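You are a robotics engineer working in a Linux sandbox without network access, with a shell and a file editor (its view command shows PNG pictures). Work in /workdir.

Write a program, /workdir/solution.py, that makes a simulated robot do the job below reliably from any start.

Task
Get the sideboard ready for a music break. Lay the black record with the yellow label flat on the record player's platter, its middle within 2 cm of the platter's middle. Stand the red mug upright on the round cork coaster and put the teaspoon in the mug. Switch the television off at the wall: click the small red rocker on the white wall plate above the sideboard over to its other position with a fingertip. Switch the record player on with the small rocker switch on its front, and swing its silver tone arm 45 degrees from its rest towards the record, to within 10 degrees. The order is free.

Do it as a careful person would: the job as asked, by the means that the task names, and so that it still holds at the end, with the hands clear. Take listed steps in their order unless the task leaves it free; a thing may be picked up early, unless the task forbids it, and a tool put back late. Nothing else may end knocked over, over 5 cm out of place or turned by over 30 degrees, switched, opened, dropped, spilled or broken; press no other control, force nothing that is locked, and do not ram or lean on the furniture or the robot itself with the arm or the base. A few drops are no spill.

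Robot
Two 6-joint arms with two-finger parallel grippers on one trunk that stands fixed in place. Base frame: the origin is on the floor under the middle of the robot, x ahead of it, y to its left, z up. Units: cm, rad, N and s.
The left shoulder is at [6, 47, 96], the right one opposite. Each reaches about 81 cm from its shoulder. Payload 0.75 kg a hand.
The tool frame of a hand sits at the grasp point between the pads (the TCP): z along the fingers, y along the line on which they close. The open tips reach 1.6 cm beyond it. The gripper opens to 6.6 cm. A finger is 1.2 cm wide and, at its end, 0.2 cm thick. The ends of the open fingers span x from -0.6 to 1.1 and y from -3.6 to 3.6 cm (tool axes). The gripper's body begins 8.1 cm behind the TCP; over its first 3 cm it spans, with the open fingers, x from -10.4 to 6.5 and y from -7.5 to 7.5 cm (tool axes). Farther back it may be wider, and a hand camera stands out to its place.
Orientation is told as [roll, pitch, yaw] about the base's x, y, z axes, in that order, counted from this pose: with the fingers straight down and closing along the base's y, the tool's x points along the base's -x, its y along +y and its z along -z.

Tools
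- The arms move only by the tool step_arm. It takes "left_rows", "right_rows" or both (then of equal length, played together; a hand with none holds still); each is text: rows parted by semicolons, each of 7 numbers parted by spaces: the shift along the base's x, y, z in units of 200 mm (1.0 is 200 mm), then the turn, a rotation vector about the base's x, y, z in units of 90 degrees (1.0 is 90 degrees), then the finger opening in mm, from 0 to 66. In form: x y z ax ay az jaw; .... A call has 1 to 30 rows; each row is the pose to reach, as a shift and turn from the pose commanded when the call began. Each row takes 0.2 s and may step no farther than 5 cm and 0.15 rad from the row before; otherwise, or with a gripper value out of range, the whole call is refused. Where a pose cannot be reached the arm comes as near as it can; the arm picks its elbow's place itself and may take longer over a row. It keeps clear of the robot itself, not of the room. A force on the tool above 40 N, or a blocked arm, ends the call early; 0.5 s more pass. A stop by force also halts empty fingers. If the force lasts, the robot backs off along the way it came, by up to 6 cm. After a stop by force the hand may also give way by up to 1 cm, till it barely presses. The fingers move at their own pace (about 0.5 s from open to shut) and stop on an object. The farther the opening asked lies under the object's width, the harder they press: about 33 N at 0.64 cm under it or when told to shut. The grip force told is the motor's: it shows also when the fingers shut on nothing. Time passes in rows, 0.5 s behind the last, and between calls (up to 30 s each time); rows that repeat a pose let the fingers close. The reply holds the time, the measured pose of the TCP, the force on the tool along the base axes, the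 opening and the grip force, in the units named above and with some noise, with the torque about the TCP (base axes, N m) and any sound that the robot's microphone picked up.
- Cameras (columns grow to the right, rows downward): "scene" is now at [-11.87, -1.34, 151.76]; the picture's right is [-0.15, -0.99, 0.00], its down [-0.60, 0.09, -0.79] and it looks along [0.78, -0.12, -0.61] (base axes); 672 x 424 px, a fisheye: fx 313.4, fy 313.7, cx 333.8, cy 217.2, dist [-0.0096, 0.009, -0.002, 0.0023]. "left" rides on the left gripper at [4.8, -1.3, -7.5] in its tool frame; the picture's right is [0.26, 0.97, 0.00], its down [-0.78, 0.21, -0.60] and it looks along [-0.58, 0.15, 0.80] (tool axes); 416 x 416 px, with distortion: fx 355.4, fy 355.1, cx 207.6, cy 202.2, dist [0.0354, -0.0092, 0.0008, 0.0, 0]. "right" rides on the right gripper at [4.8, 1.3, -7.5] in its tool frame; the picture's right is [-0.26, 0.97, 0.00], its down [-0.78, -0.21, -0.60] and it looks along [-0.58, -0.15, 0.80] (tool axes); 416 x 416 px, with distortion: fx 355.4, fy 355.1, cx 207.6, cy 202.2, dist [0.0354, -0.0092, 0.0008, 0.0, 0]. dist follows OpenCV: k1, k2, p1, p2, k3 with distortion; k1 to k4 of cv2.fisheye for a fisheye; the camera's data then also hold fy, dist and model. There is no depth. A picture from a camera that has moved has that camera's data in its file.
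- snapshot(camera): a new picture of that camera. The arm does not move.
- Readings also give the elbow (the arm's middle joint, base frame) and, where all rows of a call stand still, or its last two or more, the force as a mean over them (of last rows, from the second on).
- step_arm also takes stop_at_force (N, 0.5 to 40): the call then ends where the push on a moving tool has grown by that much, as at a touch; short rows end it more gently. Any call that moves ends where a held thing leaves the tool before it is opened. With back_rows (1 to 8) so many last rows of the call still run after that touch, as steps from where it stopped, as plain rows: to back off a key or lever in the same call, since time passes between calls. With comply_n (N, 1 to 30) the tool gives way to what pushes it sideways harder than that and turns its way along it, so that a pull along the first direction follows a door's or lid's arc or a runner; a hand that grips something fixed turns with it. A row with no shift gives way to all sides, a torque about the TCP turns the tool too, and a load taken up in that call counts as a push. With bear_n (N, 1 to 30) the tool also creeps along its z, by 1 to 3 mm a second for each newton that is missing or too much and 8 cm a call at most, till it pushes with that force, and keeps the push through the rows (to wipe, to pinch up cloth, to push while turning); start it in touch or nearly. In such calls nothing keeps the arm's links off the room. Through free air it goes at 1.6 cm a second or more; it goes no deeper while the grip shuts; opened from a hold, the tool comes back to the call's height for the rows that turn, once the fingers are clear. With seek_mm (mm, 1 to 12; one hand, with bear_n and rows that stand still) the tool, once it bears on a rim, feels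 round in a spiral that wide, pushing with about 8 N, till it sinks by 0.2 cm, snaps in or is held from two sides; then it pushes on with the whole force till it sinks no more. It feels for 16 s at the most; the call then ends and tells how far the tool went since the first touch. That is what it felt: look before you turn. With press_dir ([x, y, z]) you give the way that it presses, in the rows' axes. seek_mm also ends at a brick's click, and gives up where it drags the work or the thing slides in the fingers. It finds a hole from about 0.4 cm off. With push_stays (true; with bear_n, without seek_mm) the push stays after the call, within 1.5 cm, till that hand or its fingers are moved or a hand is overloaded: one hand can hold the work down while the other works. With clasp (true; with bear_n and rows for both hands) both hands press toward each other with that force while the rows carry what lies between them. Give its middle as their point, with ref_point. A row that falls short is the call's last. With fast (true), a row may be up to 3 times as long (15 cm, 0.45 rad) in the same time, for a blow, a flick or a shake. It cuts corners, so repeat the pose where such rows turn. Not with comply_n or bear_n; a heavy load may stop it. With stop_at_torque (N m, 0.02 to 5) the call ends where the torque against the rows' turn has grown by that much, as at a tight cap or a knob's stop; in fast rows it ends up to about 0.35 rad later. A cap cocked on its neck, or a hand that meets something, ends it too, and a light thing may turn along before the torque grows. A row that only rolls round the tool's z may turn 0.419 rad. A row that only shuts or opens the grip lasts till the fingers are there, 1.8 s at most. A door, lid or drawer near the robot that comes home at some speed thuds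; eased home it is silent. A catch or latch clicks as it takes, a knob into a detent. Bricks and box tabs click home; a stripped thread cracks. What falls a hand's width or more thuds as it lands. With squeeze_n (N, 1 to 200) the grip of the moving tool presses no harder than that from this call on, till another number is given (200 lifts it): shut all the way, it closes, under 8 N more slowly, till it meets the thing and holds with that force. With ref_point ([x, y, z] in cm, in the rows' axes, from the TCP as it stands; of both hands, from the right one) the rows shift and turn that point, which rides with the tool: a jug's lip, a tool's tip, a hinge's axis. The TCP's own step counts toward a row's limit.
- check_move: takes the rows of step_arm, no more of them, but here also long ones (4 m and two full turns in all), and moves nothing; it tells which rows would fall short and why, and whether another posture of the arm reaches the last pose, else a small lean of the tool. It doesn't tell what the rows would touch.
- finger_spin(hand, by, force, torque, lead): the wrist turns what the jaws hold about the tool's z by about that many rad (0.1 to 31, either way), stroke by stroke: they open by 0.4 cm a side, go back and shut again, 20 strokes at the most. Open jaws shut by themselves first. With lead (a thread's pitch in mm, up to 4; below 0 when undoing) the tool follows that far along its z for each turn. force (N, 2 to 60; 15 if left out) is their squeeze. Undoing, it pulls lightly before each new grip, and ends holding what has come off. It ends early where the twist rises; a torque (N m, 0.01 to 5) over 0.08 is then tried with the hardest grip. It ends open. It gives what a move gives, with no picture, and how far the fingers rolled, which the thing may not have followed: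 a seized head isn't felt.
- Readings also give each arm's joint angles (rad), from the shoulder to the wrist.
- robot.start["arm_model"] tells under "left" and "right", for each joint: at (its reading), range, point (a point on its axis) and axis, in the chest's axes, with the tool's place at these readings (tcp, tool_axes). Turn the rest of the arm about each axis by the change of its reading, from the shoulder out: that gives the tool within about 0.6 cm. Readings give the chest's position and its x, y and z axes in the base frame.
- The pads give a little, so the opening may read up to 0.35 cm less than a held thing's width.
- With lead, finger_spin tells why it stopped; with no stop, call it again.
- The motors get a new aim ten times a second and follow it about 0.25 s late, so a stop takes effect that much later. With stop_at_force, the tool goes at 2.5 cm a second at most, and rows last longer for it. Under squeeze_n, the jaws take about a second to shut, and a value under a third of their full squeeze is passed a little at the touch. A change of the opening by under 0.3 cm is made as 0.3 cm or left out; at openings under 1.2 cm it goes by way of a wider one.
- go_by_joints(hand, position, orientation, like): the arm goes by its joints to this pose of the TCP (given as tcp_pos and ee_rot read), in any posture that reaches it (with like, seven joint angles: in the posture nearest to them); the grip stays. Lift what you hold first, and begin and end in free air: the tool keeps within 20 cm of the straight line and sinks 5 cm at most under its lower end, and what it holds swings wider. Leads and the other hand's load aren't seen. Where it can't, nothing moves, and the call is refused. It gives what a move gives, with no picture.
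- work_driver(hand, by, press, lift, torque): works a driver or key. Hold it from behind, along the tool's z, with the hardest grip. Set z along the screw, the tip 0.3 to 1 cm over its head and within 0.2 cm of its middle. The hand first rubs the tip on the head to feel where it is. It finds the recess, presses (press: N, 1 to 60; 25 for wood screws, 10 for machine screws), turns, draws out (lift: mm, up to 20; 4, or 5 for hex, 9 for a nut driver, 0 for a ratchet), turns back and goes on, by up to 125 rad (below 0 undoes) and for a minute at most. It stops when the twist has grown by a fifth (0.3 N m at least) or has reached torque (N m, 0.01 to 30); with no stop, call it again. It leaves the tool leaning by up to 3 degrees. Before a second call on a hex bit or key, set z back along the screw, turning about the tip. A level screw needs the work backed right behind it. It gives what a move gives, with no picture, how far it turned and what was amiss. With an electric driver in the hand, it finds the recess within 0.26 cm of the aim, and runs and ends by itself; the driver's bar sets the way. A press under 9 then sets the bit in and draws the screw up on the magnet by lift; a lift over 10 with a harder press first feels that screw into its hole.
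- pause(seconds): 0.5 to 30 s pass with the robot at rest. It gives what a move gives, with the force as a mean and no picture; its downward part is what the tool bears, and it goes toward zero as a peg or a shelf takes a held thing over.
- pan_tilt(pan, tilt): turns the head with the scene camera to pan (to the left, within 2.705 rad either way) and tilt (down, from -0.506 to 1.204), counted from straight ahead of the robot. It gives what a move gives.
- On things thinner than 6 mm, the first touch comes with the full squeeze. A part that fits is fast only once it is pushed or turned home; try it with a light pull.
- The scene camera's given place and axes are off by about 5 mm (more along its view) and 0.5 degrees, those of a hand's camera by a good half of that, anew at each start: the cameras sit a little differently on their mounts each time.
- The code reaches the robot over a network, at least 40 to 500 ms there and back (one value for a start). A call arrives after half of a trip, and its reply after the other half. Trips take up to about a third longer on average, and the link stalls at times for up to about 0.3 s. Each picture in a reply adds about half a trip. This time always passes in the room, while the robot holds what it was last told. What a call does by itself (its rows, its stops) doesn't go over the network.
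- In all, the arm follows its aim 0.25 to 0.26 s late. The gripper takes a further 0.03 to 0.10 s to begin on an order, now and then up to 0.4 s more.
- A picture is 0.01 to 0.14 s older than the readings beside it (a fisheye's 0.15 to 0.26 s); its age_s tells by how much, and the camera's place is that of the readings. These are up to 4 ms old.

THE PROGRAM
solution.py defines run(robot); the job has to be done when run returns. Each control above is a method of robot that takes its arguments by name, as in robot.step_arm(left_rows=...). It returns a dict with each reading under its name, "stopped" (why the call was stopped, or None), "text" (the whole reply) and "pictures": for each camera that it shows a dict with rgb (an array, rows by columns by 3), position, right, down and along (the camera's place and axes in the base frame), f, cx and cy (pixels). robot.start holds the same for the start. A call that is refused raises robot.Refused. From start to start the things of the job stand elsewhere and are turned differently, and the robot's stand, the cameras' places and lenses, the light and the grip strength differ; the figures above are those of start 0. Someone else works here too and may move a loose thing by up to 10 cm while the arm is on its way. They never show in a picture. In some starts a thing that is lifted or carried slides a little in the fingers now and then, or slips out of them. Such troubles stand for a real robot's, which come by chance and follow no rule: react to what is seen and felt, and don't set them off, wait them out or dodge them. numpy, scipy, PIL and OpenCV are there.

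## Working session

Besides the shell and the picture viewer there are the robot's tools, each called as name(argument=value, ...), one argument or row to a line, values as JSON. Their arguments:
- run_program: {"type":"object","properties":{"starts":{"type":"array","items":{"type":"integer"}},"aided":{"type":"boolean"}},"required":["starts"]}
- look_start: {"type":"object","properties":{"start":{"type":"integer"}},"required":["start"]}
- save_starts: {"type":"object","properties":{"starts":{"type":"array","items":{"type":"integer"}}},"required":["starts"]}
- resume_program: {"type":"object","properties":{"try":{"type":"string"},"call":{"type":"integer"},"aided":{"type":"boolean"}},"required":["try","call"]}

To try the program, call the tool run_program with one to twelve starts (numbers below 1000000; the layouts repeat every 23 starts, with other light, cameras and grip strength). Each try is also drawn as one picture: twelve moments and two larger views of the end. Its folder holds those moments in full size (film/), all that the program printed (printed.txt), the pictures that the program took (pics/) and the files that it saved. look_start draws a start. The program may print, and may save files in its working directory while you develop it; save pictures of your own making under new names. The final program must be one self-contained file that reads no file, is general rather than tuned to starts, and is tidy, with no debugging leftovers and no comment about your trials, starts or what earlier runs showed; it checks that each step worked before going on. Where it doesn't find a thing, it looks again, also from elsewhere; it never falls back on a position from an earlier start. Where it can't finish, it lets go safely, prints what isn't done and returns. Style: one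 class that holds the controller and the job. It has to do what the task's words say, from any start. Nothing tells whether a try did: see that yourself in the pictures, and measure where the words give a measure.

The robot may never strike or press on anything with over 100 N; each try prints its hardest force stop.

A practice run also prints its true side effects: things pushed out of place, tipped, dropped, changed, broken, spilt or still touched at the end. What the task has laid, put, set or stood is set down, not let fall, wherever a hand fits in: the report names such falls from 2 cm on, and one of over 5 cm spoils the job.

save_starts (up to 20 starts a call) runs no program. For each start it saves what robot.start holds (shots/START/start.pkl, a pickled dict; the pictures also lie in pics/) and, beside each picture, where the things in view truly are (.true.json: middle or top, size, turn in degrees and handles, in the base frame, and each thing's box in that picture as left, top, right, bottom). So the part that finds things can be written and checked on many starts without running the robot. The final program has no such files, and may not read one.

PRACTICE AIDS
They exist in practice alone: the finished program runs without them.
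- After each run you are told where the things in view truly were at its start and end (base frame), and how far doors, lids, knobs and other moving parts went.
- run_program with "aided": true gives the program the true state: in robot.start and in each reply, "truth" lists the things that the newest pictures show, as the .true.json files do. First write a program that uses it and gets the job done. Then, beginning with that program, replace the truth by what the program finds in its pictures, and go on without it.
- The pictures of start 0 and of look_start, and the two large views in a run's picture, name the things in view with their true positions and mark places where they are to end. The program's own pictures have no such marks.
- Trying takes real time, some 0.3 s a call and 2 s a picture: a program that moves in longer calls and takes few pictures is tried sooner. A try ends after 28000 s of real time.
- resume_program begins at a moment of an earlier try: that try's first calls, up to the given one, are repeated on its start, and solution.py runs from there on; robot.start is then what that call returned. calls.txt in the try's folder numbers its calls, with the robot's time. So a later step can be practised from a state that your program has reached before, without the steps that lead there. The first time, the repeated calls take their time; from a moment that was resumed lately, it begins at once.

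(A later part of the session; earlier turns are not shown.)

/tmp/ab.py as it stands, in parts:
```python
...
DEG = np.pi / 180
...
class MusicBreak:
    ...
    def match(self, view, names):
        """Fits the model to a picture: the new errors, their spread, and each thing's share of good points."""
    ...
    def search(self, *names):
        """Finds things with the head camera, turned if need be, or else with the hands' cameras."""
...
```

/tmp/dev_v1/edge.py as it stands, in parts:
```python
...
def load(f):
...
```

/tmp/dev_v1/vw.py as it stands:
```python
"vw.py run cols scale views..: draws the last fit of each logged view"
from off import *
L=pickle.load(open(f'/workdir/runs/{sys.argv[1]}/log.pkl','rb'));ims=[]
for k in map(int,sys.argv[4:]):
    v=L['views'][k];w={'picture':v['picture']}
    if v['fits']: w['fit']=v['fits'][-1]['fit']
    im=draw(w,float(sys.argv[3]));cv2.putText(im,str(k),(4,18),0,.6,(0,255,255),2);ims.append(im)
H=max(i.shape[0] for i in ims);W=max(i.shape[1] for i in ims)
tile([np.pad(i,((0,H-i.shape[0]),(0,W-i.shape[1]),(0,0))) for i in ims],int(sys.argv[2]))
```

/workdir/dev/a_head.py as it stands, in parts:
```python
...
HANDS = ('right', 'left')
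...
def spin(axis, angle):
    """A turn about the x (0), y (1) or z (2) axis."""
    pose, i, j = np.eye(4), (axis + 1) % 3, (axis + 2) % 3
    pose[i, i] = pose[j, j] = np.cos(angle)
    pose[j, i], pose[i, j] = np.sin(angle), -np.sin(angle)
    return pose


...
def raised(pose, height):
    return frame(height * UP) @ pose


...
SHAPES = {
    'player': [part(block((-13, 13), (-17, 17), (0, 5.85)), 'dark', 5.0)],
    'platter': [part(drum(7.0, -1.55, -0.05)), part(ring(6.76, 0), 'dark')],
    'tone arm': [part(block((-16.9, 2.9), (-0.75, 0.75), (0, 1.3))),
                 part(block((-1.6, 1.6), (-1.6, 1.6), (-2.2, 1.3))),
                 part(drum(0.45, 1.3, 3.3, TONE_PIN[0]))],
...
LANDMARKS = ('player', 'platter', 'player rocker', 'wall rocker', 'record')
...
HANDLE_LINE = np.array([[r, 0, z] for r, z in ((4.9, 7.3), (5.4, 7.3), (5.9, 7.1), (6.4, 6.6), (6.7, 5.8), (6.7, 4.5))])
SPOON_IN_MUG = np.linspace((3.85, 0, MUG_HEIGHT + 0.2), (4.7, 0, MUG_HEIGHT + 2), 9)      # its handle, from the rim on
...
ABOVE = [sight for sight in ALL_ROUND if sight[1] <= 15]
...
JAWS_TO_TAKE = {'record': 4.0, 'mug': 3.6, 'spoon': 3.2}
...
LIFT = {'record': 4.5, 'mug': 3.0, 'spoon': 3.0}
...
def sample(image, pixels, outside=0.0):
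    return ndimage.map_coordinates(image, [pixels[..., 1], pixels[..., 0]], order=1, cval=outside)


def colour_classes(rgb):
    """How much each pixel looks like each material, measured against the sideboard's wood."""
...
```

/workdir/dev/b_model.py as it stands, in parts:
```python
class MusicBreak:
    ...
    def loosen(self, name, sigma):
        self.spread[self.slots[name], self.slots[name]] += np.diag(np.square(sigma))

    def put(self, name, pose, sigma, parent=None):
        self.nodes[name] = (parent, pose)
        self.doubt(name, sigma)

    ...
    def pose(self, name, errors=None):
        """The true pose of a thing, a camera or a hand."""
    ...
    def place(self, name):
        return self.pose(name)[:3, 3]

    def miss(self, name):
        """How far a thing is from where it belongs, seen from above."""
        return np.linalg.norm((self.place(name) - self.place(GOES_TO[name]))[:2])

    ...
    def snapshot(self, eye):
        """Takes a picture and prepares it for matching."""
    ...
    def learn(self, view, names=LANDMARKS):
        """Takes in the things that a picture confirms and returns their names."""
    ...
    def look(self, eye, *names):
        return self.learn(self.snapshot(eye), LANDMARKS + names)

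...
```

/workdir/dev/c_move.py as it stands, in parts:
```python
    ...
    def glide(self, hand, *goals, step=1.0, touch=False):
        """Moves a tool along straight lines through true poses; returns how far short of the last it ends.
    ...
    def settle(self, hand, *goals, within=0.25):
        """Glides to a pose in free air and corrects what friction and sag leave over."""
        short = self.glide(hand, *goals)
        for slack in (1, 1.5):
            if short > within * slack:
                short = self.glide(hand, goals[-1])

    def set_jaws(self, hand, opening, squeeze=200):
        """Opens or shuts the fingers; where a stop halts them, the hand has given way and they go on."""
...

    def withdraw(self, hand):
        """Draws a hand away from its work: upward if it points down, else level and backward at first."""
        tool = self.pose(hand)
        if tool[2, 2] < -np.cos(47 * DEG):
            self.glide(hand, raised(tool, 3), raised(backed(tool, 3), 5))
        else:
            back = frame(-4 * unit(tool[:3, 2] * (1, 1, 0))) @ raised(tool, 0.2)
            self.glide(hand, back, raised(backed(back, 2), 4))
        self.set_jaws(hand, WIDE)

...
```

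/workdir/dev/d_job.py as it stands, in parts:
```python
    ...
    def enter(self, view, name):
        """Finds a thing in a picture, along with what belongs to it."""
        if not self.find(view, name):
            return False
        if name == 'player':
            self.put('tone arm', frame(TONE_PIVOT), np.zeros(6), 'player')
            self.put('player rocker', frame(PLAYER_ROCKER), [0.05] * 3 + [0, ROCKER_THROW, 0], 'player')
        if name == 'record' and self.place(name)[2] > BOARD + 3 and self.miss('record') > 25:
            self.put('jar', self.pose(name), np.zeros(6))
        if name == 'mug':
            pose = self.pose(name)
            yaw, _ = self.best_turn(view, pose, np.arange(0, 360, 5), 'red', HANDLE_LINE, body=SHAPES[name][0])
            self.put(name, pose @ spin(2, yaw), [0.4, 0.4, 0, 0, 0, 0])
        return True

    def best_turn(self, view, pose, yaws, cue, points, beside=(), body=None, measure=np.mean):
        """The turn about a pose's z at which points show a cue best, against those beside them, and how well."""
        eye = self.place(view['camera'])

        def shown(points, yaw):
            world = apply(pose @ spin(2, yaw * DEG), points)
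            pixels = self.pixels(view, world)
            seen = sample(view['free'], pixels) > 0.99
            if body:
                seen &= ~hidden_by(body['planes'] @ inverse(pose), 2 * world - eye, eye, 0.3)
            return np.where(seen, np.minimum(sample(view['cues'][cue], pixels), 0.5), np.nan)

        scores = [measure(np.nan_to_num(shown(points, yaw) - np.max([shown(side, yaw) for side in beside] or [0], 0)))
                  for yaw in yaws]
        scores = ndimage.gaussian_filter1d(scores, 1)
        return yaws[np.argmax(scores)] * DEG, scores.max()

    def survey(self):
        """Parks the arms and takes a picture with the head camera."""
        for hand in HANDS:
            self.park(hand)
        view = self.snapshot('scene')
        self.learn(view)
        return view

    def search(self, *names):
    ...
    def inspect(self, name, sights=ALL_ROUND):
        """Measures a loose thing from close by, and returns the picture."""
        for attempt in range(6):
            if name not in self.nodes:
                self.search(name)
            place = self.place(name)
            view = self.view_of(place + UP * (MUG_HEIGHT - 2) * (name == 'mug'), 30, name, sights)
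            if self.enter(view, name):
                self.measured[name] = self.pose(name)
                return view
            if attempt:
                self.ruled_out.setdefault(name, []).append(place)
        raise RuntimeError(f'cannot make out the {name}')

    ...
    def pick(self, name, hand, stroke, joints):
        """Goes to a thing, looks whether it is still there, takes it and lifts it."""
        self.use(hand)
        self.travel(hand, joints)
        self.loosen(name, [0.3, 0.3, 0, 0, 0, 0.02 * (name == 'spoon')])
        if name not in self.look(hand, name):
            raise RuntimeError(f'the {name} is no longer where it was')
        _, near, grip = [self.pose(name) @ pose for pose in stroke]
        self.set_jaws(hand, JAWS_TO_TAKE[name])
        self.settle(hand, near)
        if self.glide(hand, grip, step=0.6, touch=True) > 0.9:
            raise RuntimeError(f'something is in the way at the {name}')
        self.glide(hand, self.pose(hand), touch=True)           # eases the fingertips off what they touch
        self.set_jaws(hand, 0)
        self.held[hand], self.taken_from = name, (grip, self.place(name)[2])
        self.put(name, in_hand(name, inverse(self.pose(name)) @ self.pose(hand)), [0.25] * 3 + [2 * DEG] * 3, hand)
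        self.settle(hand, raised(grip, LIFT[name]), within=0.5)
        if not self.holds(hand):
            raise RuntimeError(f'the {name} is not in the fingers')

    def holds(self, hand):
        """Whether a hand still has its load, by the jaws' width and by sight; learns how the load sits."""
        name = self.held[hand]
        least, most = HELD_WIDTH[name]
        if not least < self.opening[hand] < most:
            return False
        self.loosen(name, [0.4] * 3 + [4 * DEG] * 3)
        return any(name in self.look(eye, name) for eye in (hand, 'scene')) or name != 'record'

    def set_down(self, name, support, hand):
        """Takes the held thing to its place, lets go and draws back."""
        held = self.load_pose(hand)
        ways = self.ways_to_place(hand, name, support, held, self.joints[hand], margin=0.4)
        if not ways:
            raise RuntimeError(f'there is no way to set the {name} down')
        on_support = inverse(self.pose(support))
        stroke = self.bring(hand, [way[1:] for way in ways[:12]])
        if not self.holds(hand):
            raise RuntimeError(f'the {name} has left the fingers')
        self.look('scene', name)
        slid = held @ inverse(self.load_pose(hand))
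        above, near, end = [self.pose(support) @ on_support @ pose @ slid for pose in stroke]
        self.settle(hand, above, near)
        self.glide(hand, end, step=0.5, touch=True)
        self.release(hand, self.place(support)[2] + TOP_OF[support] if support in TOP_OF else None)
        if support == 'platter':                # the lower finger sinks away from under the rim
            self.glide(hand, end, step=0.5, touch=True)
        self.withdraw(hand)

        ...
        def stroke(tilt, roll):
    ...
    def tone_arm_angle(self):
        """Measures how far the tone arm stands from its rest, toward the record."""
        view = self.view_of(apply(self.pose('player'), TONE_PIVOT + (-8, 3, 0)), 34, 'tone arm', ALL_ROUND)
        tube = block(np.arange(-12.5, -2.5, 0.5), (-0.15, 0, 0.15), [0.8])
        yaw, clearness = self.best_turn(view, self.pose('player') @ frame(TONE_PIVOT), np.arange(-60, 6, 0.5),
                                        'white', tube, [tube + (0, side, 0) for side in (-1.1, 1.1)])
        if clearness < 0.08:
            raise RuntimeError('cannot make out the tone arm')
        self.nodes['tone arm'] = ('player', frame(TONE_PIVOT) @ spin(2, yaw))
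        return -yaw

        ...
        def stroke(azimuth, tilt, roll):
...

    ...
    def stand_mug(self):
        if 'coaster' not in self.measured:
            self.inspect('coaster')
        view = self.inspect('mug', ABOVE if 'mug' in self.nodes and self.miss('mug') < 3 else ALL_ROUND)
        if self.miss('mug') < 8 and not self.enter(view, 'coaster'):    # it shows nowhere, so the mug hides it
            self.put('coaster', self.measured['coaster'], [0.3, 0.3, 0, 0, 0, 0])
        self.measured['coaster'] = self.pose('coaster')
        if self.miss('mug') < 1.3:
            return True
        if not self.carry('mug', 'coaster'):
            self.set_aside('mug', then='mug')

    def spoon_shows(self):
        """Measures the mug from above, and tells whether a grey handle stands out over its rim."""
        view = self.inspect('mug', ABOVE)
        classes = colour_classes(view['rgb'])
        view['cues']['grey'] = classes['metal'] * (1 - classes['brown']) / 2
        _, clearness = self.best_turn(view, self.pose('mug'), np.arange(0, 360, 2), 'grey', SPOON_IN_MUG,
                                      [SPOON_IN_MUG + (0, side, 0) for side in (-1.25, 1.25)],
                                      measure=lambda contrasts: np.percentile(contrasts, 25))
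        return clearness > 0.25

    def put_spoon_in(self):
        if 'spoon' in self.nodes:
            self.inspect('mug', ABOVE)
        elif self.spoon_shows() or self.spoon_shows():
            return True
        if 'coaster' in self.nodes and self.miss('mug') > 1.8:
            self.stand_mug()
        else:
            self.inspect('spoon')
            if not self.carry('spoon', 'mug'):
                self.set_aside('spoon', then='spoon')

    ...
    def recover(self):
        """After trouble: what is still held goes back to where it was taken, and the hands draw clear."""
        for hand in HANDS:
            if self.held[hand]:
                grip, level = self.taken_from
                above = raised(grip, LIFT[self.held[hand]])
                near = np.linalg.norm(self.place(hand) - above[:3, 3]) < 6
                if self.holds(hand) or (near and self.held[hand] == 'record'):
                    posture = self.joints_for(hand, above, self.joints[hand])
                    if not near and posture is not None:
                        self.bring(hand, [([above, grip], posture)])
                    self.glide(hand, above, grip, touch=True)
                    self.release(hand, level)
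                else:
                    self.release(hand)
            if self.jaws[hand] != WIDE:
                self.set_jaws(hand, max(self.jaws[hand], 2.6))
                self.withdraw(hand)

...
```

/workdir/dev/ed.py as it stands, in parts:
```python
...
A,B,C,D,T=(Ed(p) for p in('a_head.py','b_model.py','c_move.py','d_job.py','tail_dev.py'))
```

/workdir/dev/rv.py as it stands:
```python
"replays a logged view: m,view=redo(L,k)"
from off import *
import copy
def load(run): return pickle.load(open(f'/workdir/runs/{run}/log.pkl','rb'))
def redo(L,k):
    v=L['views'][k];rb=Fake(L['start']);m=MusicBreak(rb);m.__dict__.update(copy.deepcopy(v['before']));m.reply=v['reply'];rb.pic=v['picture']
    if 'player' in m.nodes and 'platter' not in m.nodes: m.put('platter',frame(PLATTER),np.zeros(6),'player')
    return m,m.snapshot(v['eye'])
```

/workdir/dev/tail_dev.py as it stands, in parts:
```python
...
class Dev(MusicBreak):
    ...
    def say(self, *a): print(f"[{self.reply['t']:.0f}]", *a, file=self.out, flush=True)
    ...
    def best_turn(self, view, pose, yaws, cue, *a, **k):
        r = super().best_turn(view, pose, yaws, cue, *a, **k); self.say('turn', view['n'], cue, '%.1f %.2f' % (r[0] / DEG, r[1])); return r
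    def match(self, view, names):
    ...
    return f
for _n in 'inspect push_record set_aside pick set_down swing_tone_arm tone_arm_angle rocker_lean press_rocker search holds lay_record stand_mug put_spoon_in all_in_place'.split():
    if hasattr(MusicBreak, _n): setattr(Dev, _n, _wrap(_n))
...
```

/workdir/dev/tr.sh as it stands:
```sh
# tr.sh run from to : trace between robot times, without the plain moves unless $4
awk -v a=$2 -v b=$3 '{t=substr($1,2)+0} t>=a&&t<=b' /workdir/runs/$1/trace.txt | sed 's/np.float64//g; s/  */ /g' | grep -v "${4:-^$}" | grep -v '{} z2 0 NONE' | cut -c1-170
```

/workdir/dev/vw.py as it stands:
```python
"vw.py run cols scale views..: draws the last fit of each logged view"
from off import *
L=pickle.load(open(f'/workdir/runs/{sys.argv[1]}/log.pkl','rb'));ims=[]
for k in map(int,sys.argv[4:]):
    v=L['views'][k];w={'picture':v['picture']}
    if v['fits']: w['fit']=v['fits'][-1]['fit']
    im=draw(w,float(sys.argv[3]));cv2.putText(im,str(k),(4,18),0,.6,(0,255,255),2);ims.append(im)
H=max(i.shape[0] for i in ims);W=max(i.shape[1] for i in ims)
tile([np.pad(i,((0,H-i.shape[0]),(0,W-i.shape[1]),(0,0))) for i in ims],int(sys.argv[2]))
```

```bash
cd /workdir/dev && export OMP_NUM_THREADS=1 OPENBLAS_NUM_THREADS=1; sh tr.sh 017_start218 280 360 'go_b\|match' | cut -c1-130 | head -70; cat ck.py; python3 - <<'E'
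import pickle,json
for r in ('218',):
  L=pickle.load(open(f'/workdir/runs/017_start{r}/log.pkl','rb'))
  last={}
  for i,(c,k,rp) in enumerate([(0,0,L['start'])]+L['log']):
    for T in rp.get('truth',[]):
        if T['name'] in('red mug','cork coaster','teaspoon'):
            s=(T['centre'],T['yaw'],T['tilt'])
            if last.get(T['name'])!=s: print(i,round(rp['t']),T['name'],s)
            last[T['name']]=s
E
```

```text
[281] view 42 right {'player': 0.22} z2 11 NONE
[281] view 42 right {'wall rocker': 1.0} z2 1 ok
[281] << rocker_lean 0.21229950789622798
[281] >> lay_record
[281] >> inspect record
[291] view 43 left {'player': 0.97} z2 1 ok
[291] view 43 left {'record': 0.92} z2 4 ok
[291] find 43 record True score 0.99 [51.96 16.15 77.08] 0
[291] << lay_record True
[291] >> stand_mug
[291] >> inspect mug
[298] view 44 right {'mug': 0.75} z2 2 ok
[298] find 44 mug True score 0.20 [ 66.94 -13.05 69.6 ] 0
[298] turn 44 red 15.0 0.11
[298] view 44 right {'coaster': 0.01} z2 1 NONE
[298] view 44 right {'coaster': 0.02} z2 0 NONE
[298] view 44 right {'coaster': 0.0} z2 0 NONE
[298] find 44 coaster False score 0.18
[298] >> pick mug right
[302] view 45 right {'mug': 0.8} z2 2 ok
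[304] 103 step r [ 62.33 -14.13 84.23] jaw 3.6 F [9.1, 4.5, -6.3] 
[306] 104 step r [ 62.76 -12.08 80.61] jaw 3.6 F [-19.1, -8.6, 6.1] 
[306] glide err [-0.05 0.08 0.01] rot 0.4
[308] 105 step r [ 63.26 -11.56 78.27] jaw 3.6 F [-20.0, -9.5, 7.5] 
[308] glide err [ 0.08 -0.02 0.27] rot 0.6
[309] 106 step r [ 63.3 -11.47 78.3 ] jaw 3.6 F [-1.5, -1.4, 3.3] 
[309] glide err [0.04 0.09 0.03] rot 0.3
[310] 107 step r [ 63.3 -11.43 78.37] jaw 0.83 F [-15.5, -7.7, 6.3] 
[312] 108 step r [ 62.74 -11.75 79.87] jaw 0.69 F [24.4, 10.8, -14.1] 
[312] glide err [-0.43 -0.22 -1.13] rot 1.6
[313] 109 step r [ 63.12 -11.52 81.09] jaw 0.69 F [-0.8, -0.8, -12.5] 
[313] glide err [-0.06 0.02 0.09] rot 0.3
[313] >> holds right
[313] view 46 right {'mug': 0.57} z2 2 ok
[313] << holds True
[313] >> set_down mug coaster right
[318] 110 step r [ 62.27 -11.69 81.27] jaw 0.69 F [24.7, 10.2, -12.8] 
[318] glide err [ 0.03 -0.07 -0.14] rot 0.7
[318] >> holds right
[318] view 47 right {'mug': 0.71} z2 0 ok
[318] << holds True
[318] view 48 scene {'player': 0.98, 'player rocker': 1.0, 'wall rocker': 0.9, 'record': 0.87, 'mug': 0.44} z2 6 ok
[322] 111 step r [ 61.97 -11.39 79.37] jaw 0.69 F [-18.8, -9.0, 5.5] 
[322] glide err [-0.05 -0.06 -0.65] rot 0.5
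[323] 112 step r [ 61.97 -11.35 80.16] jaw 0.69 F [18.9, 9.4, -15.3] 
[323] glide err [-0.04 -0.02 0.14] rot 0.3
[325] 113 step r [ 61.96 -11.27 78.6 ] jaw 0.69 F [-19.1, -8.6, 5.4] 
[325] glide err [-0.06 0.06 -0.01] rot 0.2
[327] 114 step r [ 61.86 -11.2 78.6 ] jaw 3.37 F [-4.6, -1.1, 0.9] 
[330] 115 step r [ 59.5 -16.09 85.07] jaw 3.37 F [16.0, 8.3, -7.8] 
[330] glide err [ 0.42 -0.12 0.98] rot 1.2
[332] 116 step r [ 59.48 -16.09 85.12] jaw 6.58 F [-1.5, 0.3, 1.4] 
[332] >> stand_mug
[332] >> inspect mug
[337] view 49 right {'mug': 0.71} z2 3 ok
[337] find 49 mug True score 0.28 [ 64.77 -12.95 69.6 ] 0
[337] turn 49 red 35.0 0.23
[337] view 49 right {'coaster': 0.1} z2 2 NONE
[337] view 49 right {'coaster': 0.1} z2 1 NONE
[337] view 49 right {'coaster': 0.0} z2 0 NONE
[337] find 49 coaster False score 0.19
[337] << stand_mug True
[337] >> put_spoon_in
[337] >> inspect mug
[344] view 50 right {'mug': 0.74} z2 2 ok
[344] find 50 mug True score 0.29 [ 64.79 -12.62 69.6 ] 0
[344] turn 50 red 35.0 0.11
[344] turn 50 grey 48.0 0.50
[344] << put_spoon_in True
[344] >> tone_arm_angle
"ck.py prefix: last true state seen in aided runs"
from rv import *
for f in sorted(glob.glob(f'/workdir/runs/{sys.argv[1]}*')):
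    L=load(f.split('/')[-1]);T={};T0={}
    for r in [L['start']]+[x[2] for x in L['log']]:
        for t in r.get('truth',[]): T[t['name']]=t;T0.setdefault(t['name'],t)
    c=lambda n:np.array(T[n].get('centre') or T[n]['top']);mg=T['red mug'];body=c('red mug')[:2]-1.65*np.array([np.cos(mg['yaw']*DEG),np.sin(mg['yaw']*DEG)])
    ang=lambda n:[v for k,v in T[n].items() if 'now' in k or 'angle' in k or k=='at'] if n in T else None
    moved=[(n,np.linalg.norm(c(n)-T0[n]['centre']).round(1)) for n in T if n in('jar candle','radio','house blend capsule','record player','cork coaster') and np.linalg.norm(c(n)-T0[n]['centre'])>.3]
    print(f[-12:],'rec %.1f'%np.linalg.norm((c('sea songs record')-c('record player platter'))[:2]),'mug %.1f'%np.linalg.norm(body-c('cork coaster')[:2]),'spoon %.1f z%.1f'%(np.linalg.norm(c('teaspoon')[:2]-body),c('teaspoon')[2]),*[ang(n) for n in('television fused spur switch','record player switch','tone arm')],moved)
if sys.argv[2:]: print(T['tone arm'])
0 0 red mug ([37.5, -47.3, 73.5], -94.0, 0)
0 0 cork coaster ([65.6, -13.1, 69.3], 48.0, 0)
0 0 teaspoon ([38.3, -26.5, 69.3], -146.0, 0)
41 113 red mug ([37.5, -47.3, 73.5], -95.0, 0)
42 114 red mug ([37.2, -47.4, 76.2], -94.0, 1)
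43 123 red mug ([48.6, -18.3, 75.9], -27.0, 1)
44 129 red mug ([66.5, -12.9, 76.8], 15.0, 1)
45 133 red mug ([66.8, -12.9, 74.5], 14.0, 2)
46 134 red mug ([67.0, -13.0, 75.1], 14.0, 3)
47 136 red mug ([67.2, -12.9, 74.4], 14.0, 3)
48 138 red mug ([67.5, -12.9, 74.1], 14.0, 0)
48 138 cork coaster ([65.7, -13.1, 69.3], 48.0, 0)
72 212 teaspoon ([38.3, -26.5, 69.4], -146.0, 0)
73 213 teaspoon ([38.1, -26.6, 72.0], -146.0, 0)
74 223 teaspoon ([56.3, -13.7, 76.7], 174.0, 44)
75 228 teaspoon ([60.3, -15.2, 88.7], 150.0, 72)
76 234 teaspoon ([66.7, -12.4, 82.0], 149.0, 72)
77 237 teaspoon ([66.5, -12.4, 76.5], 149.0, 71)
78 239 teaspoon ([66.8, -11.6, 76.1], 151.0, 62)
107 310 red mug ([67.4, -13.6, 74.2], 5.0, 2)
107 310 teaspoon ([66.5, -13.2, 75.7], 143.0, 55)
108 312 red mug ([67.0, -13.6, 75.8], 10.0, 3)
108 312 teaspoon ([66.0, -13.3, 77.2], 147.0, 55)
109 313 red mug ([67.4, -13.3, 77.1], 10.0, 4)
109 313 teaspoon ([66.5, -13.0, 78.5], 147.0, 56)
110 318 red mug ([66.8, -13.3, 77.4], 10.0, 7)
110 318 teaspoon ([65.7, -13.0, 78.9], 147.0, 59)
111 322 red mug ([66.5, -13.0, 75.6], 10.0, 7)
111 322 teaspoon ([65.5, -12.7, 77.0], 147.0, 60)
112 323 red mug ([66.6, -12.9, 76.4], 9.0, 8)
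112 323 teaspoon ([65.5, -12.7, 77.8], 147.0, 60)
113 325 red mug ([66.5, -12.9, 74.9], 10.0, 8)
113 325 teaspoon ([65.5, -12.6, 76.3], 147.0, 60)
114 327 red mug ([66.5, -12.3, 74.1], 18.0, 0)
114 327 teaspoon ([65.4, -12.0, 75.6], 159.0, 53)
115 330 red mug ([65.3, -12.2, 74.1], 32.0, 0)
115 330 teaspoon ([64.1, -12.2, 75.6], 173.0, 53)
```

```bash
cd /workdir/dev && export OMP_NUM_THREADS=1 OPENBLAS_NUM_THREADS=1; cat > h4.py <<'E'
"mug on the coaster: true and measured miss"
from rv import *
import re,os
for run in sorted(os.path.basename(p) for a in sys.argv[1:] for p in glob.glob(f'/workdir/runs/{a}*')):
    L=load(run);tr=open(f'/workdir/runs/{run}/trace.txt').read().split('\n');call=0;co=None;out=[];tc=None;lm={}
    for l in tr:
        g=re.match(r'\[\d+\]\s+(\d+) (step|go_b|pan_)',l)
        if g: call=int(g[1])
        g=re.search(r'view (\d+) \w+ (.*) ok',l)
        if g and 'player' in g[2]: lm[g[1]]=1
        g=re.search(r'find (\d+) (mug|coaster) True score \S+ \[(.*)\]',l)
        if not g or call>=len(L['log']): continue
        p=np.array(g[3].split(),float)
        for r in [L['start']]+[x[2] for x in L['log'][:call+1]]:
            for t in r.get('truth',[]):
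                if t['name']=='red mug': mg=t
                if t['name']=='cork coaster': tc=np.array(t['centre'][:2])
        if g[2]=='coaster':
            co=p[:2]
            if g[1]!='1': out.append(f"C{'*' if g[1] in lm else ''}{(co-tc).round(1)}")
            continue
        body=np.array(mg['centre'][:2])-1.65*np.array([np.cos(mg['yaw']*DEG),np.sin(mg['yaw']*DEG)])
        if p[2]>69.3: out.append(f"t{np.linalg.norm(body-tc):.1f}/m{np.linalg.norm(p[:2]-co):.1f}/e{np.linalg.norm(p[:2]-body):.1f}{'*' if g[1] in lm else ''}")
    print(run[-3:],tc,*out)
E
python3 h4.py 016 017
```

```text
201 [ 65.1 -12.8] C[0.6 0.6] t0.3/m0.4/e1.5 t0.3/m0.5/e1.5 t0.3/m0.3/e1.3 t0.3/m0.5/e1.6 t0.3/m0.6/e1.7 t0.3/m0.6/e1.7 t0.3/m0.6/e1.7 t0.3/m0.7/e1.8 t0.3/m0.7/e1.8 t0.3/m0.8/e1.8
207 [ 65.5 -13.9] C[ 0.2 -0. ] t1.1/m1.6/e0.6 t0.4/m0.6/e0.9 t0.4/m0.8/e0.9 t0.4/m0.7/e0.8 t0.4/m0.7/e0.8 t0.4/m0.8/e0.9
209 [62.3  8.1] C[0.3 0.4] t0.2/m0.3/e0.6 t0.2/m0.3/e0.7 t0.2/m0.5/e0.8* t0.2/m0.4/e0.8 t0.2/m0.5/e0.9* t0.2/m0.6/e0.9*
210 [ 52.  -11.8] C[0.5 0.5] t0.3/m0.3/e0.9 t0.3/m0.5/e0.9 t0.3/m0.6/e1.2* t0.2/m0.5/e1.0 t0.2/m0.1/e0.5 t0.2/m0.0/e0.5* t0.2/m0.2/e0.4
118 [ 51.9 -11.9] C[-0.4  0.1] t0.2/m0.4/e0.1 t0.2/m0.6/e0.3 t0.2/m0.7/e0.4* t0.2/m0.7/e0.3* t0.2/m0.8/e0.5
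202 [ 66.8 -19.6] C[0.3 0.2] C[ 0.4 -0.2] t0.4/m0.2/e0.7 t0.4/m0.1/e0.8 t0.4/m0.1/e0.7 t0.4/m0.1/e0.7 t0.4/m0.2/e0.9
212 [ 52.3 -14.7] C[0.7 0.1] t0.4/m0.8/e1.1 t0.4/m0.7/e0.9 t0.5/m0.9/e1.1 t0.5/m0.9/e1.1* t0.5/m0.9/e1.1*
213 [ 58.3 -15.3] C[0.3 0.1] t0.2/m0.2/e0.6* t0.2/m0.1/e0.6* t0.2/m0.3/e0.7 t0.2/m0.3/e0.7 t0.2/m0.4/e0.8
214 [ 63.4 -13.6] C[0.  0.3] t0.2/m0.2/e0.5 t0.2/m0.3/e0.5 t0.2/m0.4/e0.6* t0.2/m0.5/e0.8 t0.2/m0.7/e0.9*
215 [ 52.4 -15.5] C*[ 1.  -0.2] t0.2/m0.3/e0.9* t0.2/m0.2/e0.8 t0.2/m0.4/e1.0 t0.2/m0.4/e1.1 t0.2/m0.3/e1.0
216 [ 60.6 -19.1] C[ 0.5 -0.3] t0.4/m0.2/e0.9 t0.4/m0.3/e0.9* t0.4/m0.4/e0.8 t0.4/m0.4/e0.9 t0.4/m0.1/e0.9
217 [ 62.8 -12.9] C[-0.1  0.6] t0.3/m0.5/e0.5 t0.3/m0.7/e0.5 t0.3/m0.6/e0.8 t0.3/m0.8/e0.9 t0.3/m0.8/e0.6
218 [ 65.7 -13.1] C[-0.   0.2] t0.3/m1.2/e1.0 t0.3/m1.2/e1.0 t0.3/m1.1/e0.8 t0.3/m1.4/e1.1 t1.8/m0.8/e0.9 t1.8/m0.8/e1.0
219 [ 57.6 -20.3] C[0.1 0.8] t0.6/m0.7/e0.9 t0.6/m1.0/e1.2 t0.6/m0.7/e1.0 t0.6/m0.9/e1.1 t0.6/m1.0/e1.2*
220 [ 63.3 -13.8] C[-0.3 -0.6] t0.3/m0.5/e0.5 t0.3/m0.7/e0.3 t0.3/m0.5/e0.3 t0.3/m0.5/e0.6 t0.3/m0.3/e0.8 t0.3/m0.6/e0.5 t0.3/m0.6/e0.8
232 [62.3  8.1] C[ 0.7 -0.4] t0.5/m0.9/e1.2 t0.5/m0.9/e1.2 t0.5/m1.2/e1.5* t0.5/m0.8/e1.1 t0.5/m1.1/e1.4* t0.5/m1.2/e1.5*
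```

```bash
cd /workdir/dev && export OMP_NUM_THREADS=1 OPENBLAS_NUM_THREADS=1; sh tr.sh 017_start202 100 230 'go_b\|match\|glide err' | cut -c1-130 | head -90
```

```text
[102] view 18 right {'coaster': 0.63} z2 1 ok
[102] find 18 coaster True score 0.83 [ 67.08 -19.38 69. ] 0
[102] >> inspect mug
[106] view 19 right {'mug': 0.96} z2 0 ok
[106] find 19 mug True score 0.33 [ 42.78 -41.78 69. ] 0
[106] turn 19 red 195.0 0.06
[106] >> pick mug right
[119] view 20 right {'mug': 0.87} z2 1 ok
[121] 38 step r [ 43.05 -37.73 83.85] jaw 3.6 F [2.9, 0.5, 5.5] 
[123] 39 step r [ 44.34 -38.29 80.73] jaw 3.6 F [-10.6, -3.4, 5.1] 
[125] 40 step r [ 44.6 -38.72 77.28] jaw 3.6 F [-8.6, -3.0, 5.9] 
[126] 41 step r [ 44.64 -38.73 77.27] jaw 3.6 F [-9.0, -2.4, 6.7] 
[128] 42 step r [ 44.68 -38.74 77.26] jaw 0.35 F [-9.3, -2.9, 6.3] 
[130] 43 step r [ 44.44 -38.63 79.79] jaw 0.35 F [-0.4, -1.6, -13.7] 
[130] >> holds right
[130] view 21 right {'mug': 0.06} z2 10 NONE
[130] view 22 scene {'player': 1.0, 'player rocker': 1.0, 'wall rocker': 1.0, 'record': 0.71} z2 3 ok
[130] << holds True
[130] >> set_down mug coaster right
[139] 44 step r [ 53.12 -15.87 79.36] jaw 0.35 F [-12.5, -10.2, 1.2] 
[143] 45 step r [ 63.98 -17.23 80.5 ] jaw 0.35 F [4.4, 3.7, -12.1] 
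[145] 46 step r [ 64.17 -16.96 80.69] jaw 0.35 F [4.2, 1.6, 2.5] 
[145] >> holds right
[145] view 23 right {'mug': 0.35} z2 0 NONE
[145] view 24 scene {'player': 1.0, 'player rocker': 1.0, 'wall rocker': 0.9, 'record': 0.76} z2 1 ok
[145] << holds True
[145] view 25 scene {'player': 1.0, 'player rocker': 1.0, 'wall rocker': 0.95, 'record': 0.76} z2 1 ok
[149] 47 step r [ 63.7 -17.22 77.96] jaw 0.35 F [1.8, 2.1, 4.0] 
[151] 48 step r [ 64.44 -16.79 79.44] jaw 0.35 F [7.7, 4.0, -10.0] 
[152] 49 step r [ 64.68 -16.94 78.97] jaw 0.35 F [-29.3, -14.5, -0.1] 
[154] 50 step r [ 64.87 -16.83 78.51] jaw 0.35 F [4.6, 2.3, 2.5] 
[156] 51 step r [ 64.86 -16.86 78.43] jaw 3.45 F [-2.2, -1.1, -0.4] 
[159] 52 step r [ 64.31 -17.29 87.02] jaw 3.45 F [31.0, 15.2, -2.6] 
[161] 53 step r [ 64.29 -17.32 86.98] jaw 6.6 F [14.4, 7.2, 2.7] 
[161] >> stand_mug
[161] >> inspect mug
[164] view 26 right {'mug': 0.9} z2 0 ok
[164] find 26 mug True score 0.27 [ 61.66 -13.79 69. ] 0
[164] turn 26 red 265.0 0.18
[164] view 26 right {'coaster': 0.51} z2 1 ok
[164] find 26 coaster True score 0.29 [ 67.19 -19.85 69. ] 0
[164] >> pick mug right
[168] view 27 right {'mug': 0.46} z2 2 NONE
[168] !! RuntimeError('the mug is no longer where it was')
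[168] >> stand_mug
[168] >> inspect mug
[171] view 28 right {'mug': 0.59} z2 2 ok
[171] find 28 mug True score 0.93 [ 61.75 -13.59 69. ] 0
[171] turn 28 red 260.0 0.18
[171] >> pick mug right
[175] view 29 right {'mug': 0.48} z2 2 NONE
[175] !! RuntimeError('the mug is no longer where it was')
[175] >> stand_mug
[175] >> inspect mug
[179] view 30 right {'player': 1.0, 'record': 0.42} z2 2 ok
[179] view 30 right {'mug': 0.77} z2 2 ok
[179] find 30 mug True score 0.69 [ 62.14 -13.75 69. ] 0
[179] turn 30 red 265.0 0.29
[179] view 30 right {'coaster': 0.13} z2 4 NONE
[179] view 30 right {'coaster': 0.02} z2 1 NONE
[179] find 30 coaster False score 0.16
[179] >> pick mug right
[184] view 31 right {'mug': 0.38} z2 5 NONE
[184] !! RuntimeError('the mug is no longer where it was')
[184] >> stand_mug
[184] >> inspect mug
[186] view 32 right {'mug': 0.63} z2 2 ok
[186] find 32 mug True score 0.89 [ 61.81 -13.6 69. ] 0
[186] turn 32 red 265.0 0.25
[186] >> pick mug right
[191] view 33 right {'mug': 0.46} z2 2 NONE
[191] !! RuntimeError('the mug is no longer where it was')
[191] >> stand_mug
[191] >> inspect mug
[194] view 34 right {'player': 0.93, 'record': 0.63} z2 7 ok
[194] view 34 right {'mug': 0.59} z2 1 ok
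[194] find 34 mug True score 0.86 [ 62.16 -13.49 69. ] 0
[194] turn 34 red 125.0 0.06
[194] >> pick mug right
[198] view 35 right {'player': 0.7, 'record': 0.41, 'mug': 0.53} z2 2 ok
[200] 64 step r [ 58.15 -15.38 83.73] jaw 3.6 F [-16.2, -8.4, 3.1] 
[202] 65 step r [ 58.44 -13.56 80.37] jaw 3.6 F [-18.5, -10.1, 4.5] 
[204] 66 step r [ 58.56 -13.07 77.51] jaw 3.6 F [-19.3, -9.6, 6.4] 
[205] 67 step r [ 58.57 -13.05 77.52] jaw 3.6 F [-7.8, -4.1, 4.0] 
[207] 68 step r [ 58.59 -12.99 77.51] jaw 0.65 F [-15.8, -6.4, 4.4] 
[208] 69 step r [ 58.19 -13.31 79.44] jaw 0.58 F [24.4, 11.7, -13.0] 
[210] 70 step r [ 58.31 -13.08 80.36] jaw 0.58 F [3.0, 0.6, -12.8] 
[210] >> holds right
[210] view 36 right {'mug': 1.0} z2 1 ok
[210] << holds True
```

```bash
cd /workdir/dev && export OMP_NUM_THREADS=1 OPENBLAS_NUM_THREADS=1; python3 vw.py 017_start202 4 0.8 20 21 23 27 29 31 33 35; cat > h5.py <<'E'
import re,glob,sys,collections
S=collections.defaultdict(list)
for f in sorted(p for a in sys.argv[1:] for p in glob.glob(f'/workdir/runs/{a}*/trace.txt')):
    stage=None;name=None;nh=0
    for l in open(f):
        g=re.search(r'>> (pick|set_down) (\w+)',l)
        if g: stage=g[1];name=g[2];nh=0;seen=set();continue
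        if '>> holds' in l and stage: nh+=1;continue
        if re.search(r'>> (?!holds)',l) or '!!' in l: stage=None
        g=re.search(r"view \d+ (right|left) (\{.*\})",l)
        if g and stage and (stage,nh) not in seen:
            seen.add((stage,nh));S[name,stage,nh].append(eval(g[2]).get(name,-9))
for k in sorted(S): print(k,len(S[k]),sorted(S[k])[:12])
E
python3 h5.py 015 016 017
```

```text
('mug', 'pick', 0) 47 [0.09, 0.38, 0.46, 0.46, 0.48, 0.53, 0.73, 0.74, 0.74, 0.75, 0.76, 0.76]
('mug', 'pick', 1) 40 [0.06, 0.5, 0.53, 0.56, 0.57, 0.61, 0.61, 0.67, 0.68, 0.68, 0.71, 0.75]
('mug', 'set_down', 1) 36 [0.2, 0.21, 0.35, 0.46, 0.57, 0.61, 0.7, 0.71, 0.75, 0.75, 0.77, 0.77]
('record', 'pick', 0) 40 [0.14, 0.14, 0.15, 0.16, 0.17, 0.17, 0.19, 0.19, 0.19, 0.2, 0.2, 0.23]
('record', 'pick', 1) 28 [0.23, 0.26, 0.28, 0.29, 0.29, 0.3, 0.31, 0.32, 0.35, 0.41, 0.42, 0.8]
('record', 'set_down', 1) 28 [0.25, 0.25, 0.26, 0.26, 0.27, 0.27, 0.28, 0.28, 0.3, 0.43, 0.49, 0.76]
('spoon', 'pick', 0) 46 [0.0, 0.0, 0.0, 0.52, 0.61, 0.61, 0.61, 0.66, 0.69, 0.7, 0.71, 0.72]
('spoon', 'pick', 1) 40 [0.8, 0.86, 0.88, 0.88, 0.89, 0.9, 0.91, 0.92, 0.92, 0.92, 0.92, 0.94]
('spoon', 'set_down', 1) 35 [0.03, 0.04, 0.1, 0.17, 0.46, 0.46, 0.48, 0.56, 0.58, 0.61, 0.62, 0.67]
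```

View /workdir/dev/s.png

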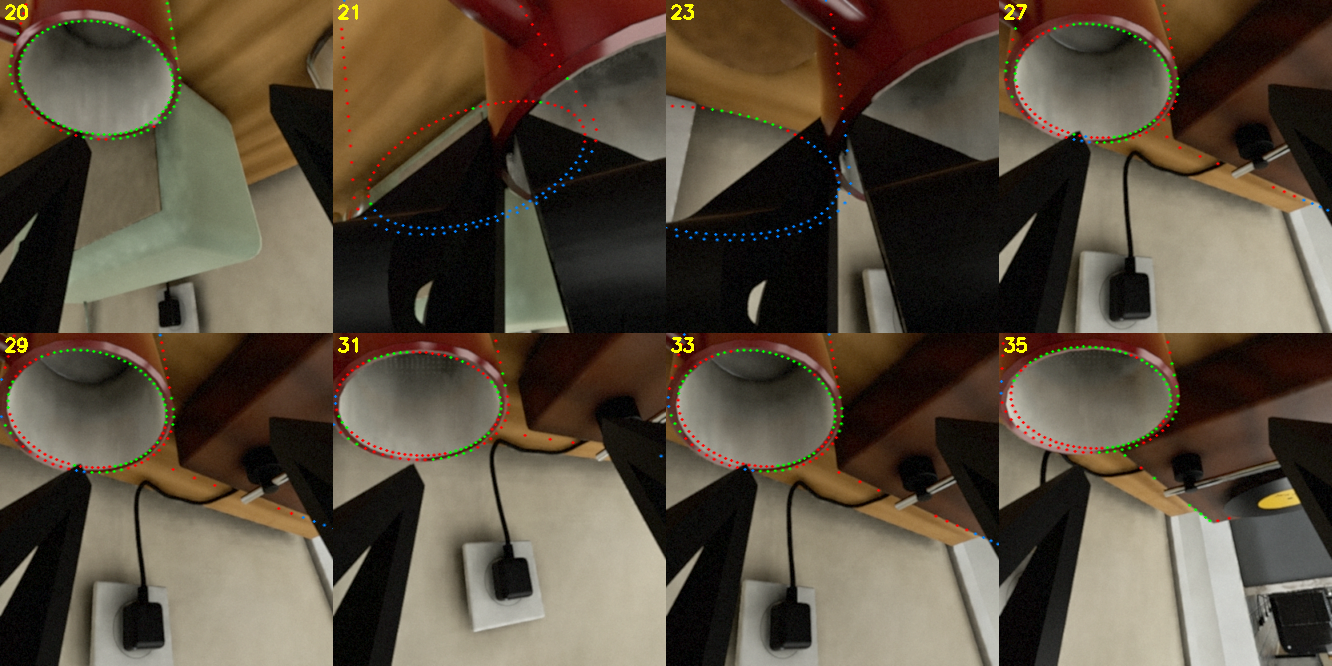

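```bash
cd /workdir/dev && mkdir -p old6 && cp a_head.py b_model.py c_move.py d_job.py tail_dev.py old6/ && cat ed.py && cat > e40.py <<'E'
from ed import *
D('''            yaw, _ = self.best_turn(view, pose, np.arange(0, 360, 5), 'red', HANDLE_LINE, body=SHAPES[name][0])
            self.put(name, pose @ spin(2, yaw), [0.4, 0.4, 0, 0, 0, 0])
''','''            yaw, clearness = self.best_turn(view, pose, np.arange(0, 360, 5), view['classes']['red'], HANDLE_LINE,
                                            body=SHAPES[name][0])
            self.put(name, pose @ spin(2, yaw), [0.4, 0.4, 0, 0, 0, 0])
            view['handle hidden'] = clearness < 0.08
''')
D('''    def best_turn(self, view, pose, yaws, cue, points, beside=(), body=None, measure=np.mean):
        """The turn about a pose's z at which points show a cue best, against those beside them, and how well."""''',
'''    def best_turn(self, view, pose, yaws, image, points, beside=(), body=None, measure=np.mean):
        """The turn about a pose's z at which points are brightest in an image, against those beside them, and how much."""''')
D("np.minimum(sample(view['cues'][cue], pixels), 0.5)","np.minimum(sample(image, pixels), 1)")
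D('''            if self.enter(view, name):
                self.measured[name]''','''            if self.enter(view, name) and (sights is ABOVE or not view.get('handle hidden')):
                self.measured[name]''')
D('''                                        'white', tube, [tube + (0, side, 0) for side in (-1.1, 1.1)])
        if clearness < 0.08:''','''                                        2 * view['cues']['white'], tube, [tube + (0, side, 0) for side in (-1.1, 1.1)])
        if clearness < 0.16:''')
D('''        classes = colour_classes(view['rgb'])
        view['cues']['grey'] = classes['metal'] * (1 - classes['brown']) / 2
        _, clearness = self.best_turn(view, self.pose('mug'), np.arange(0, 360, 2), 'grey', SPOON_IN_MUG,''',
'''        grey = view['classes']['metal'] * (1 - view['classes']['brown'])
        _, clearness = self.best_turn(view, self.pose('mug'), np.arange(0, 360, 2), grey, SPOON_IN_MUG,''')
D("return clearness > 0.25","return clearness > 0.5")
D('''        self.loosen(name, [0.3, 0.3, 0, 0, 0, 0.02 * (name == 'spoon')])
        if name not in self.look(hand, name):
            raise RuntimeError(f'the {name} is no longer where it was')
        _, near, grip = [self.pose(name) @ pose for pose in stroke]
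        self.set_jaws(hand, JAWS_TO_TAKE[name])
        self.settle(hand, near)
        if self.glide''','''        self.loosen(name, [0.3, 0.3, 0.25 * (name == 'mug'), 0, 0, 0.02 * (name == 'spoon')])
        there = name in self.look(hand, name)
        if there:
            self.set_jaws(hand, JAWS_TO_TAKE[name])
            self.settle(hand, self.pose(name) @ stroke[1])
        if not (there and self.in_sight(hand, name)):
            raise RuntimeError(f'the {name} is no longer where it was')
        grip = self.pose(name) @ stroke[2]
        if self.glide''')
D('''        if not self.holds(hand):
            raise RuntimeError(f'the {name} is not in the fingers')

    def holds(self, hand):
        """Whether a hand still has its load, by the jaws' width and by sight; learns how the load sits."""
''','''        if not self.holds(hand, by_sight=True):
            raise RuntimeError(f'the {name} does not sit in the fingers')

    def in_sight(self, eye, name):
        """Whether a camera shows a thing about where the model has it."""
        view = self.snapshot(eye)
        return name in self.learn(view, (*LANDMARKS, name)) or self.match(view, [name])[2].get(name, 0) > 0.4

    def holds(self, hand, by_sight=False):
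        """Whether a hand still has its load, and learns how it sits. The record is too thin to tell by width."""
''')
D('''        return any(name in self.look(eye, name) for eye in (hand, 'scene')) or name != 'record'
''','''        return any(self.in_sight(eye, name) for eye in (hand, 'scene')) or not (by_sight or name == 'record')
''')
D('''            self.glide(hand, end, step=0.5, touch=True)
        self.withdraw(hand)
''','''            self.glide(hand, end, step=0.5, touch=True)
        self.withdraw(hand, upward=name == 'mug')
''')
D('''        for hand in HANDS:
            if self.held[hand]:
                grip, level = self.taken_from
                above = raised(grip, LIFT[self.held[hand]])
                near = np.linalg.norm(self.place(hand) - above[:3, 3]) < 6
                if self.holds(hand) or (near and self.held[hand] == 'record'):''','''        for hand, name in list(self.held.items()):
            if name:
                grip, level = self.taken_from
                above = raised(grip, LIFT[name])
                near = np.linalg.norm(self.place(hand) - above[:3, 3]) < 6
                if self.holds(hand) or (near and name == 'record'):''')
D('''                self.set_jaws(hand, max(self.jaws[hand], 2.6))
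                self.withdraw(hand)''','''                self.set_jaws(hand, max(self.jaws[hand], 2.6))
                self.withdraw(hand, upward=name == 'mug')''')
C('''    def withdraw(self, hand):
        """Draws a hand away from its work: upward if it points down, else level and backward at first."""
        tool = self.pose(hand)
        if tool[2, 2] < -np.cos(47 * DEG):''','''    def withdraw(self, hand, upward=False):
        """Draws a hand away from its work: upward if told or if it points down, else level and backward at first."""
        tool = self.pose(hand)
        if upward or tool[2, 2] < -np.cos(47 * DEG):''')
D("        if self.miss('mug') < 1.3:\n","        if self.miss('mug') < 1.7:\n")
D("self.miss('mug') > 1.8:","self.miss('mug') > 2.2:")
T("self.say('turn', view['n'], cue, ","self.say('turn', view['n'], {72: 'red', 180: 'grey'}.get(len(yaws), 'white'), ")
T("search holds lay_record","search holds in_sight lay_record")
E
python3 e40.py && sh build.sh dev && sh tr.sh 017_start215 110 175 'go_b\|match\|glide err' | cut -c1-130 | head -36;  grep -n "not in the fingers" ../runs/017_start220/trace.txt
```

```text
class Ed:
    def __init__(s,p): s.p='/workdir/dev/'+p;s.s=open(s.p).read()
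    def __call__(s,a,b):
        assert s.s.count(a)==1,(s.s.count(a),a);s.s=s.s.replace(a,b);open(s.p,'w').write(s.s)
A,B,C,D,T=(Ed(p) for p in('a_head.py','b_model.py','c_move.py','d_job.py','tail_dev.py'))
[110] 45 step r [ 41.82 -39.65 88.55] jaw 6.6 F [-1.4, -1.4, -9.9] 
[110] >> stand_mug
[110] >> inspect mug
[110] >> search mug
[111] 46 pan_ r [ 41.86 -39.63 88.59] jaw 6.6 F [-0.2, -1.1, -9.8] 
[113] view 21 scene {'player': 1.0, 'player rocker': 1.0, 'wall rocker': 1.0, 'record': 0.8} z2 5 ok
[113] find 21 mug True score 0.97 [ 41.5 -49.5 69. ] 0
[113] turn 21 red 70.0 0.06
[116] view 22 right {'mug': 0.8} z2 1 ok
[116] find 22 mug True score 0.34 [ 41.06 -48.92 69. ] 0
[116] turn 22 red 0.0 0.12
[116] >> pick mug right
[129] view 23 right {'mug': 0.91} z2 0 ok
[131] 50 step r [ 37.46 -47.81 83.76] jaw 3.6 F [-0.9, -0.9, 5.0] 
[132] 51 step r [ 37.69 -47.29 80.8 ] jaw 3.6 F [3.8, -1.6, 6.9] 
[134] 52 step r [ 37.82 -47.07 77.08] jaw 3.6 F [1.3, -0.6, 6.9] 
[135] 53 step r [ 37.83 -46.98 77.04] jaw 3.6 F [1.0, -0.3, -2.2] 
[136] 54 step r [ 37.82 -46.95 77.04] jaw 0.52 F [6.0, -2.1, 0.4] 
[138] 55 step r [ 37.6 -47.17 79.7 ] jaw 0.52 F [-2.8, 1.1, -14.1] 
[138] >> holds right
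[138] view 24 right {'mug': 0.89} z2 1 ok
[138] << holds True
[138] >> set_down mug coaster right
[148] >> holds right
[148] view 25 right {'mug': 0.96} z2 0 ok
[148] << holds True
[148] view 26 scene {'player': 1.0, 'player rocker': 1.0, 'wall rocker': 1.0, 'record': 0.8} z2 2 ok
[151] 59 step r [ 49.45 -14.57 78.79] jaw 0.52 F [-0.4, -0.1, 2.3] 
[152] 60 step r [ 49.76 -14.6 78.75] jaw 0.52 F [14.5, 10.7, -8.0] 
[153] 61 step r [ 49.76 -14.61 77.7 ] jaw 0.52 F [2.7, 1.9, 4.3] 
[154] 62 step r [ 49.8 -14.67 77.63] jaw 3.4 F [-0.4, -1.2, 3.9] 
[157] 63 step r [ 49.91 -15.02 86.19] jaw 3.4 F [-2.1, -1.2, -9.7] 
[158] 64 step r [ 49.94 -15.07 86.25] jaw 6.6 F [-3.2, -0.9, -9.2] 
[158] >> stand_mug
[158] >> inspect mug
[160] view 27 right {'player': 0.85, 'player rocker': 0.5, 'record': 0.36} z2 0 ok
181:[148] !! RuntimeError('the spoon is not in the fingers')
```

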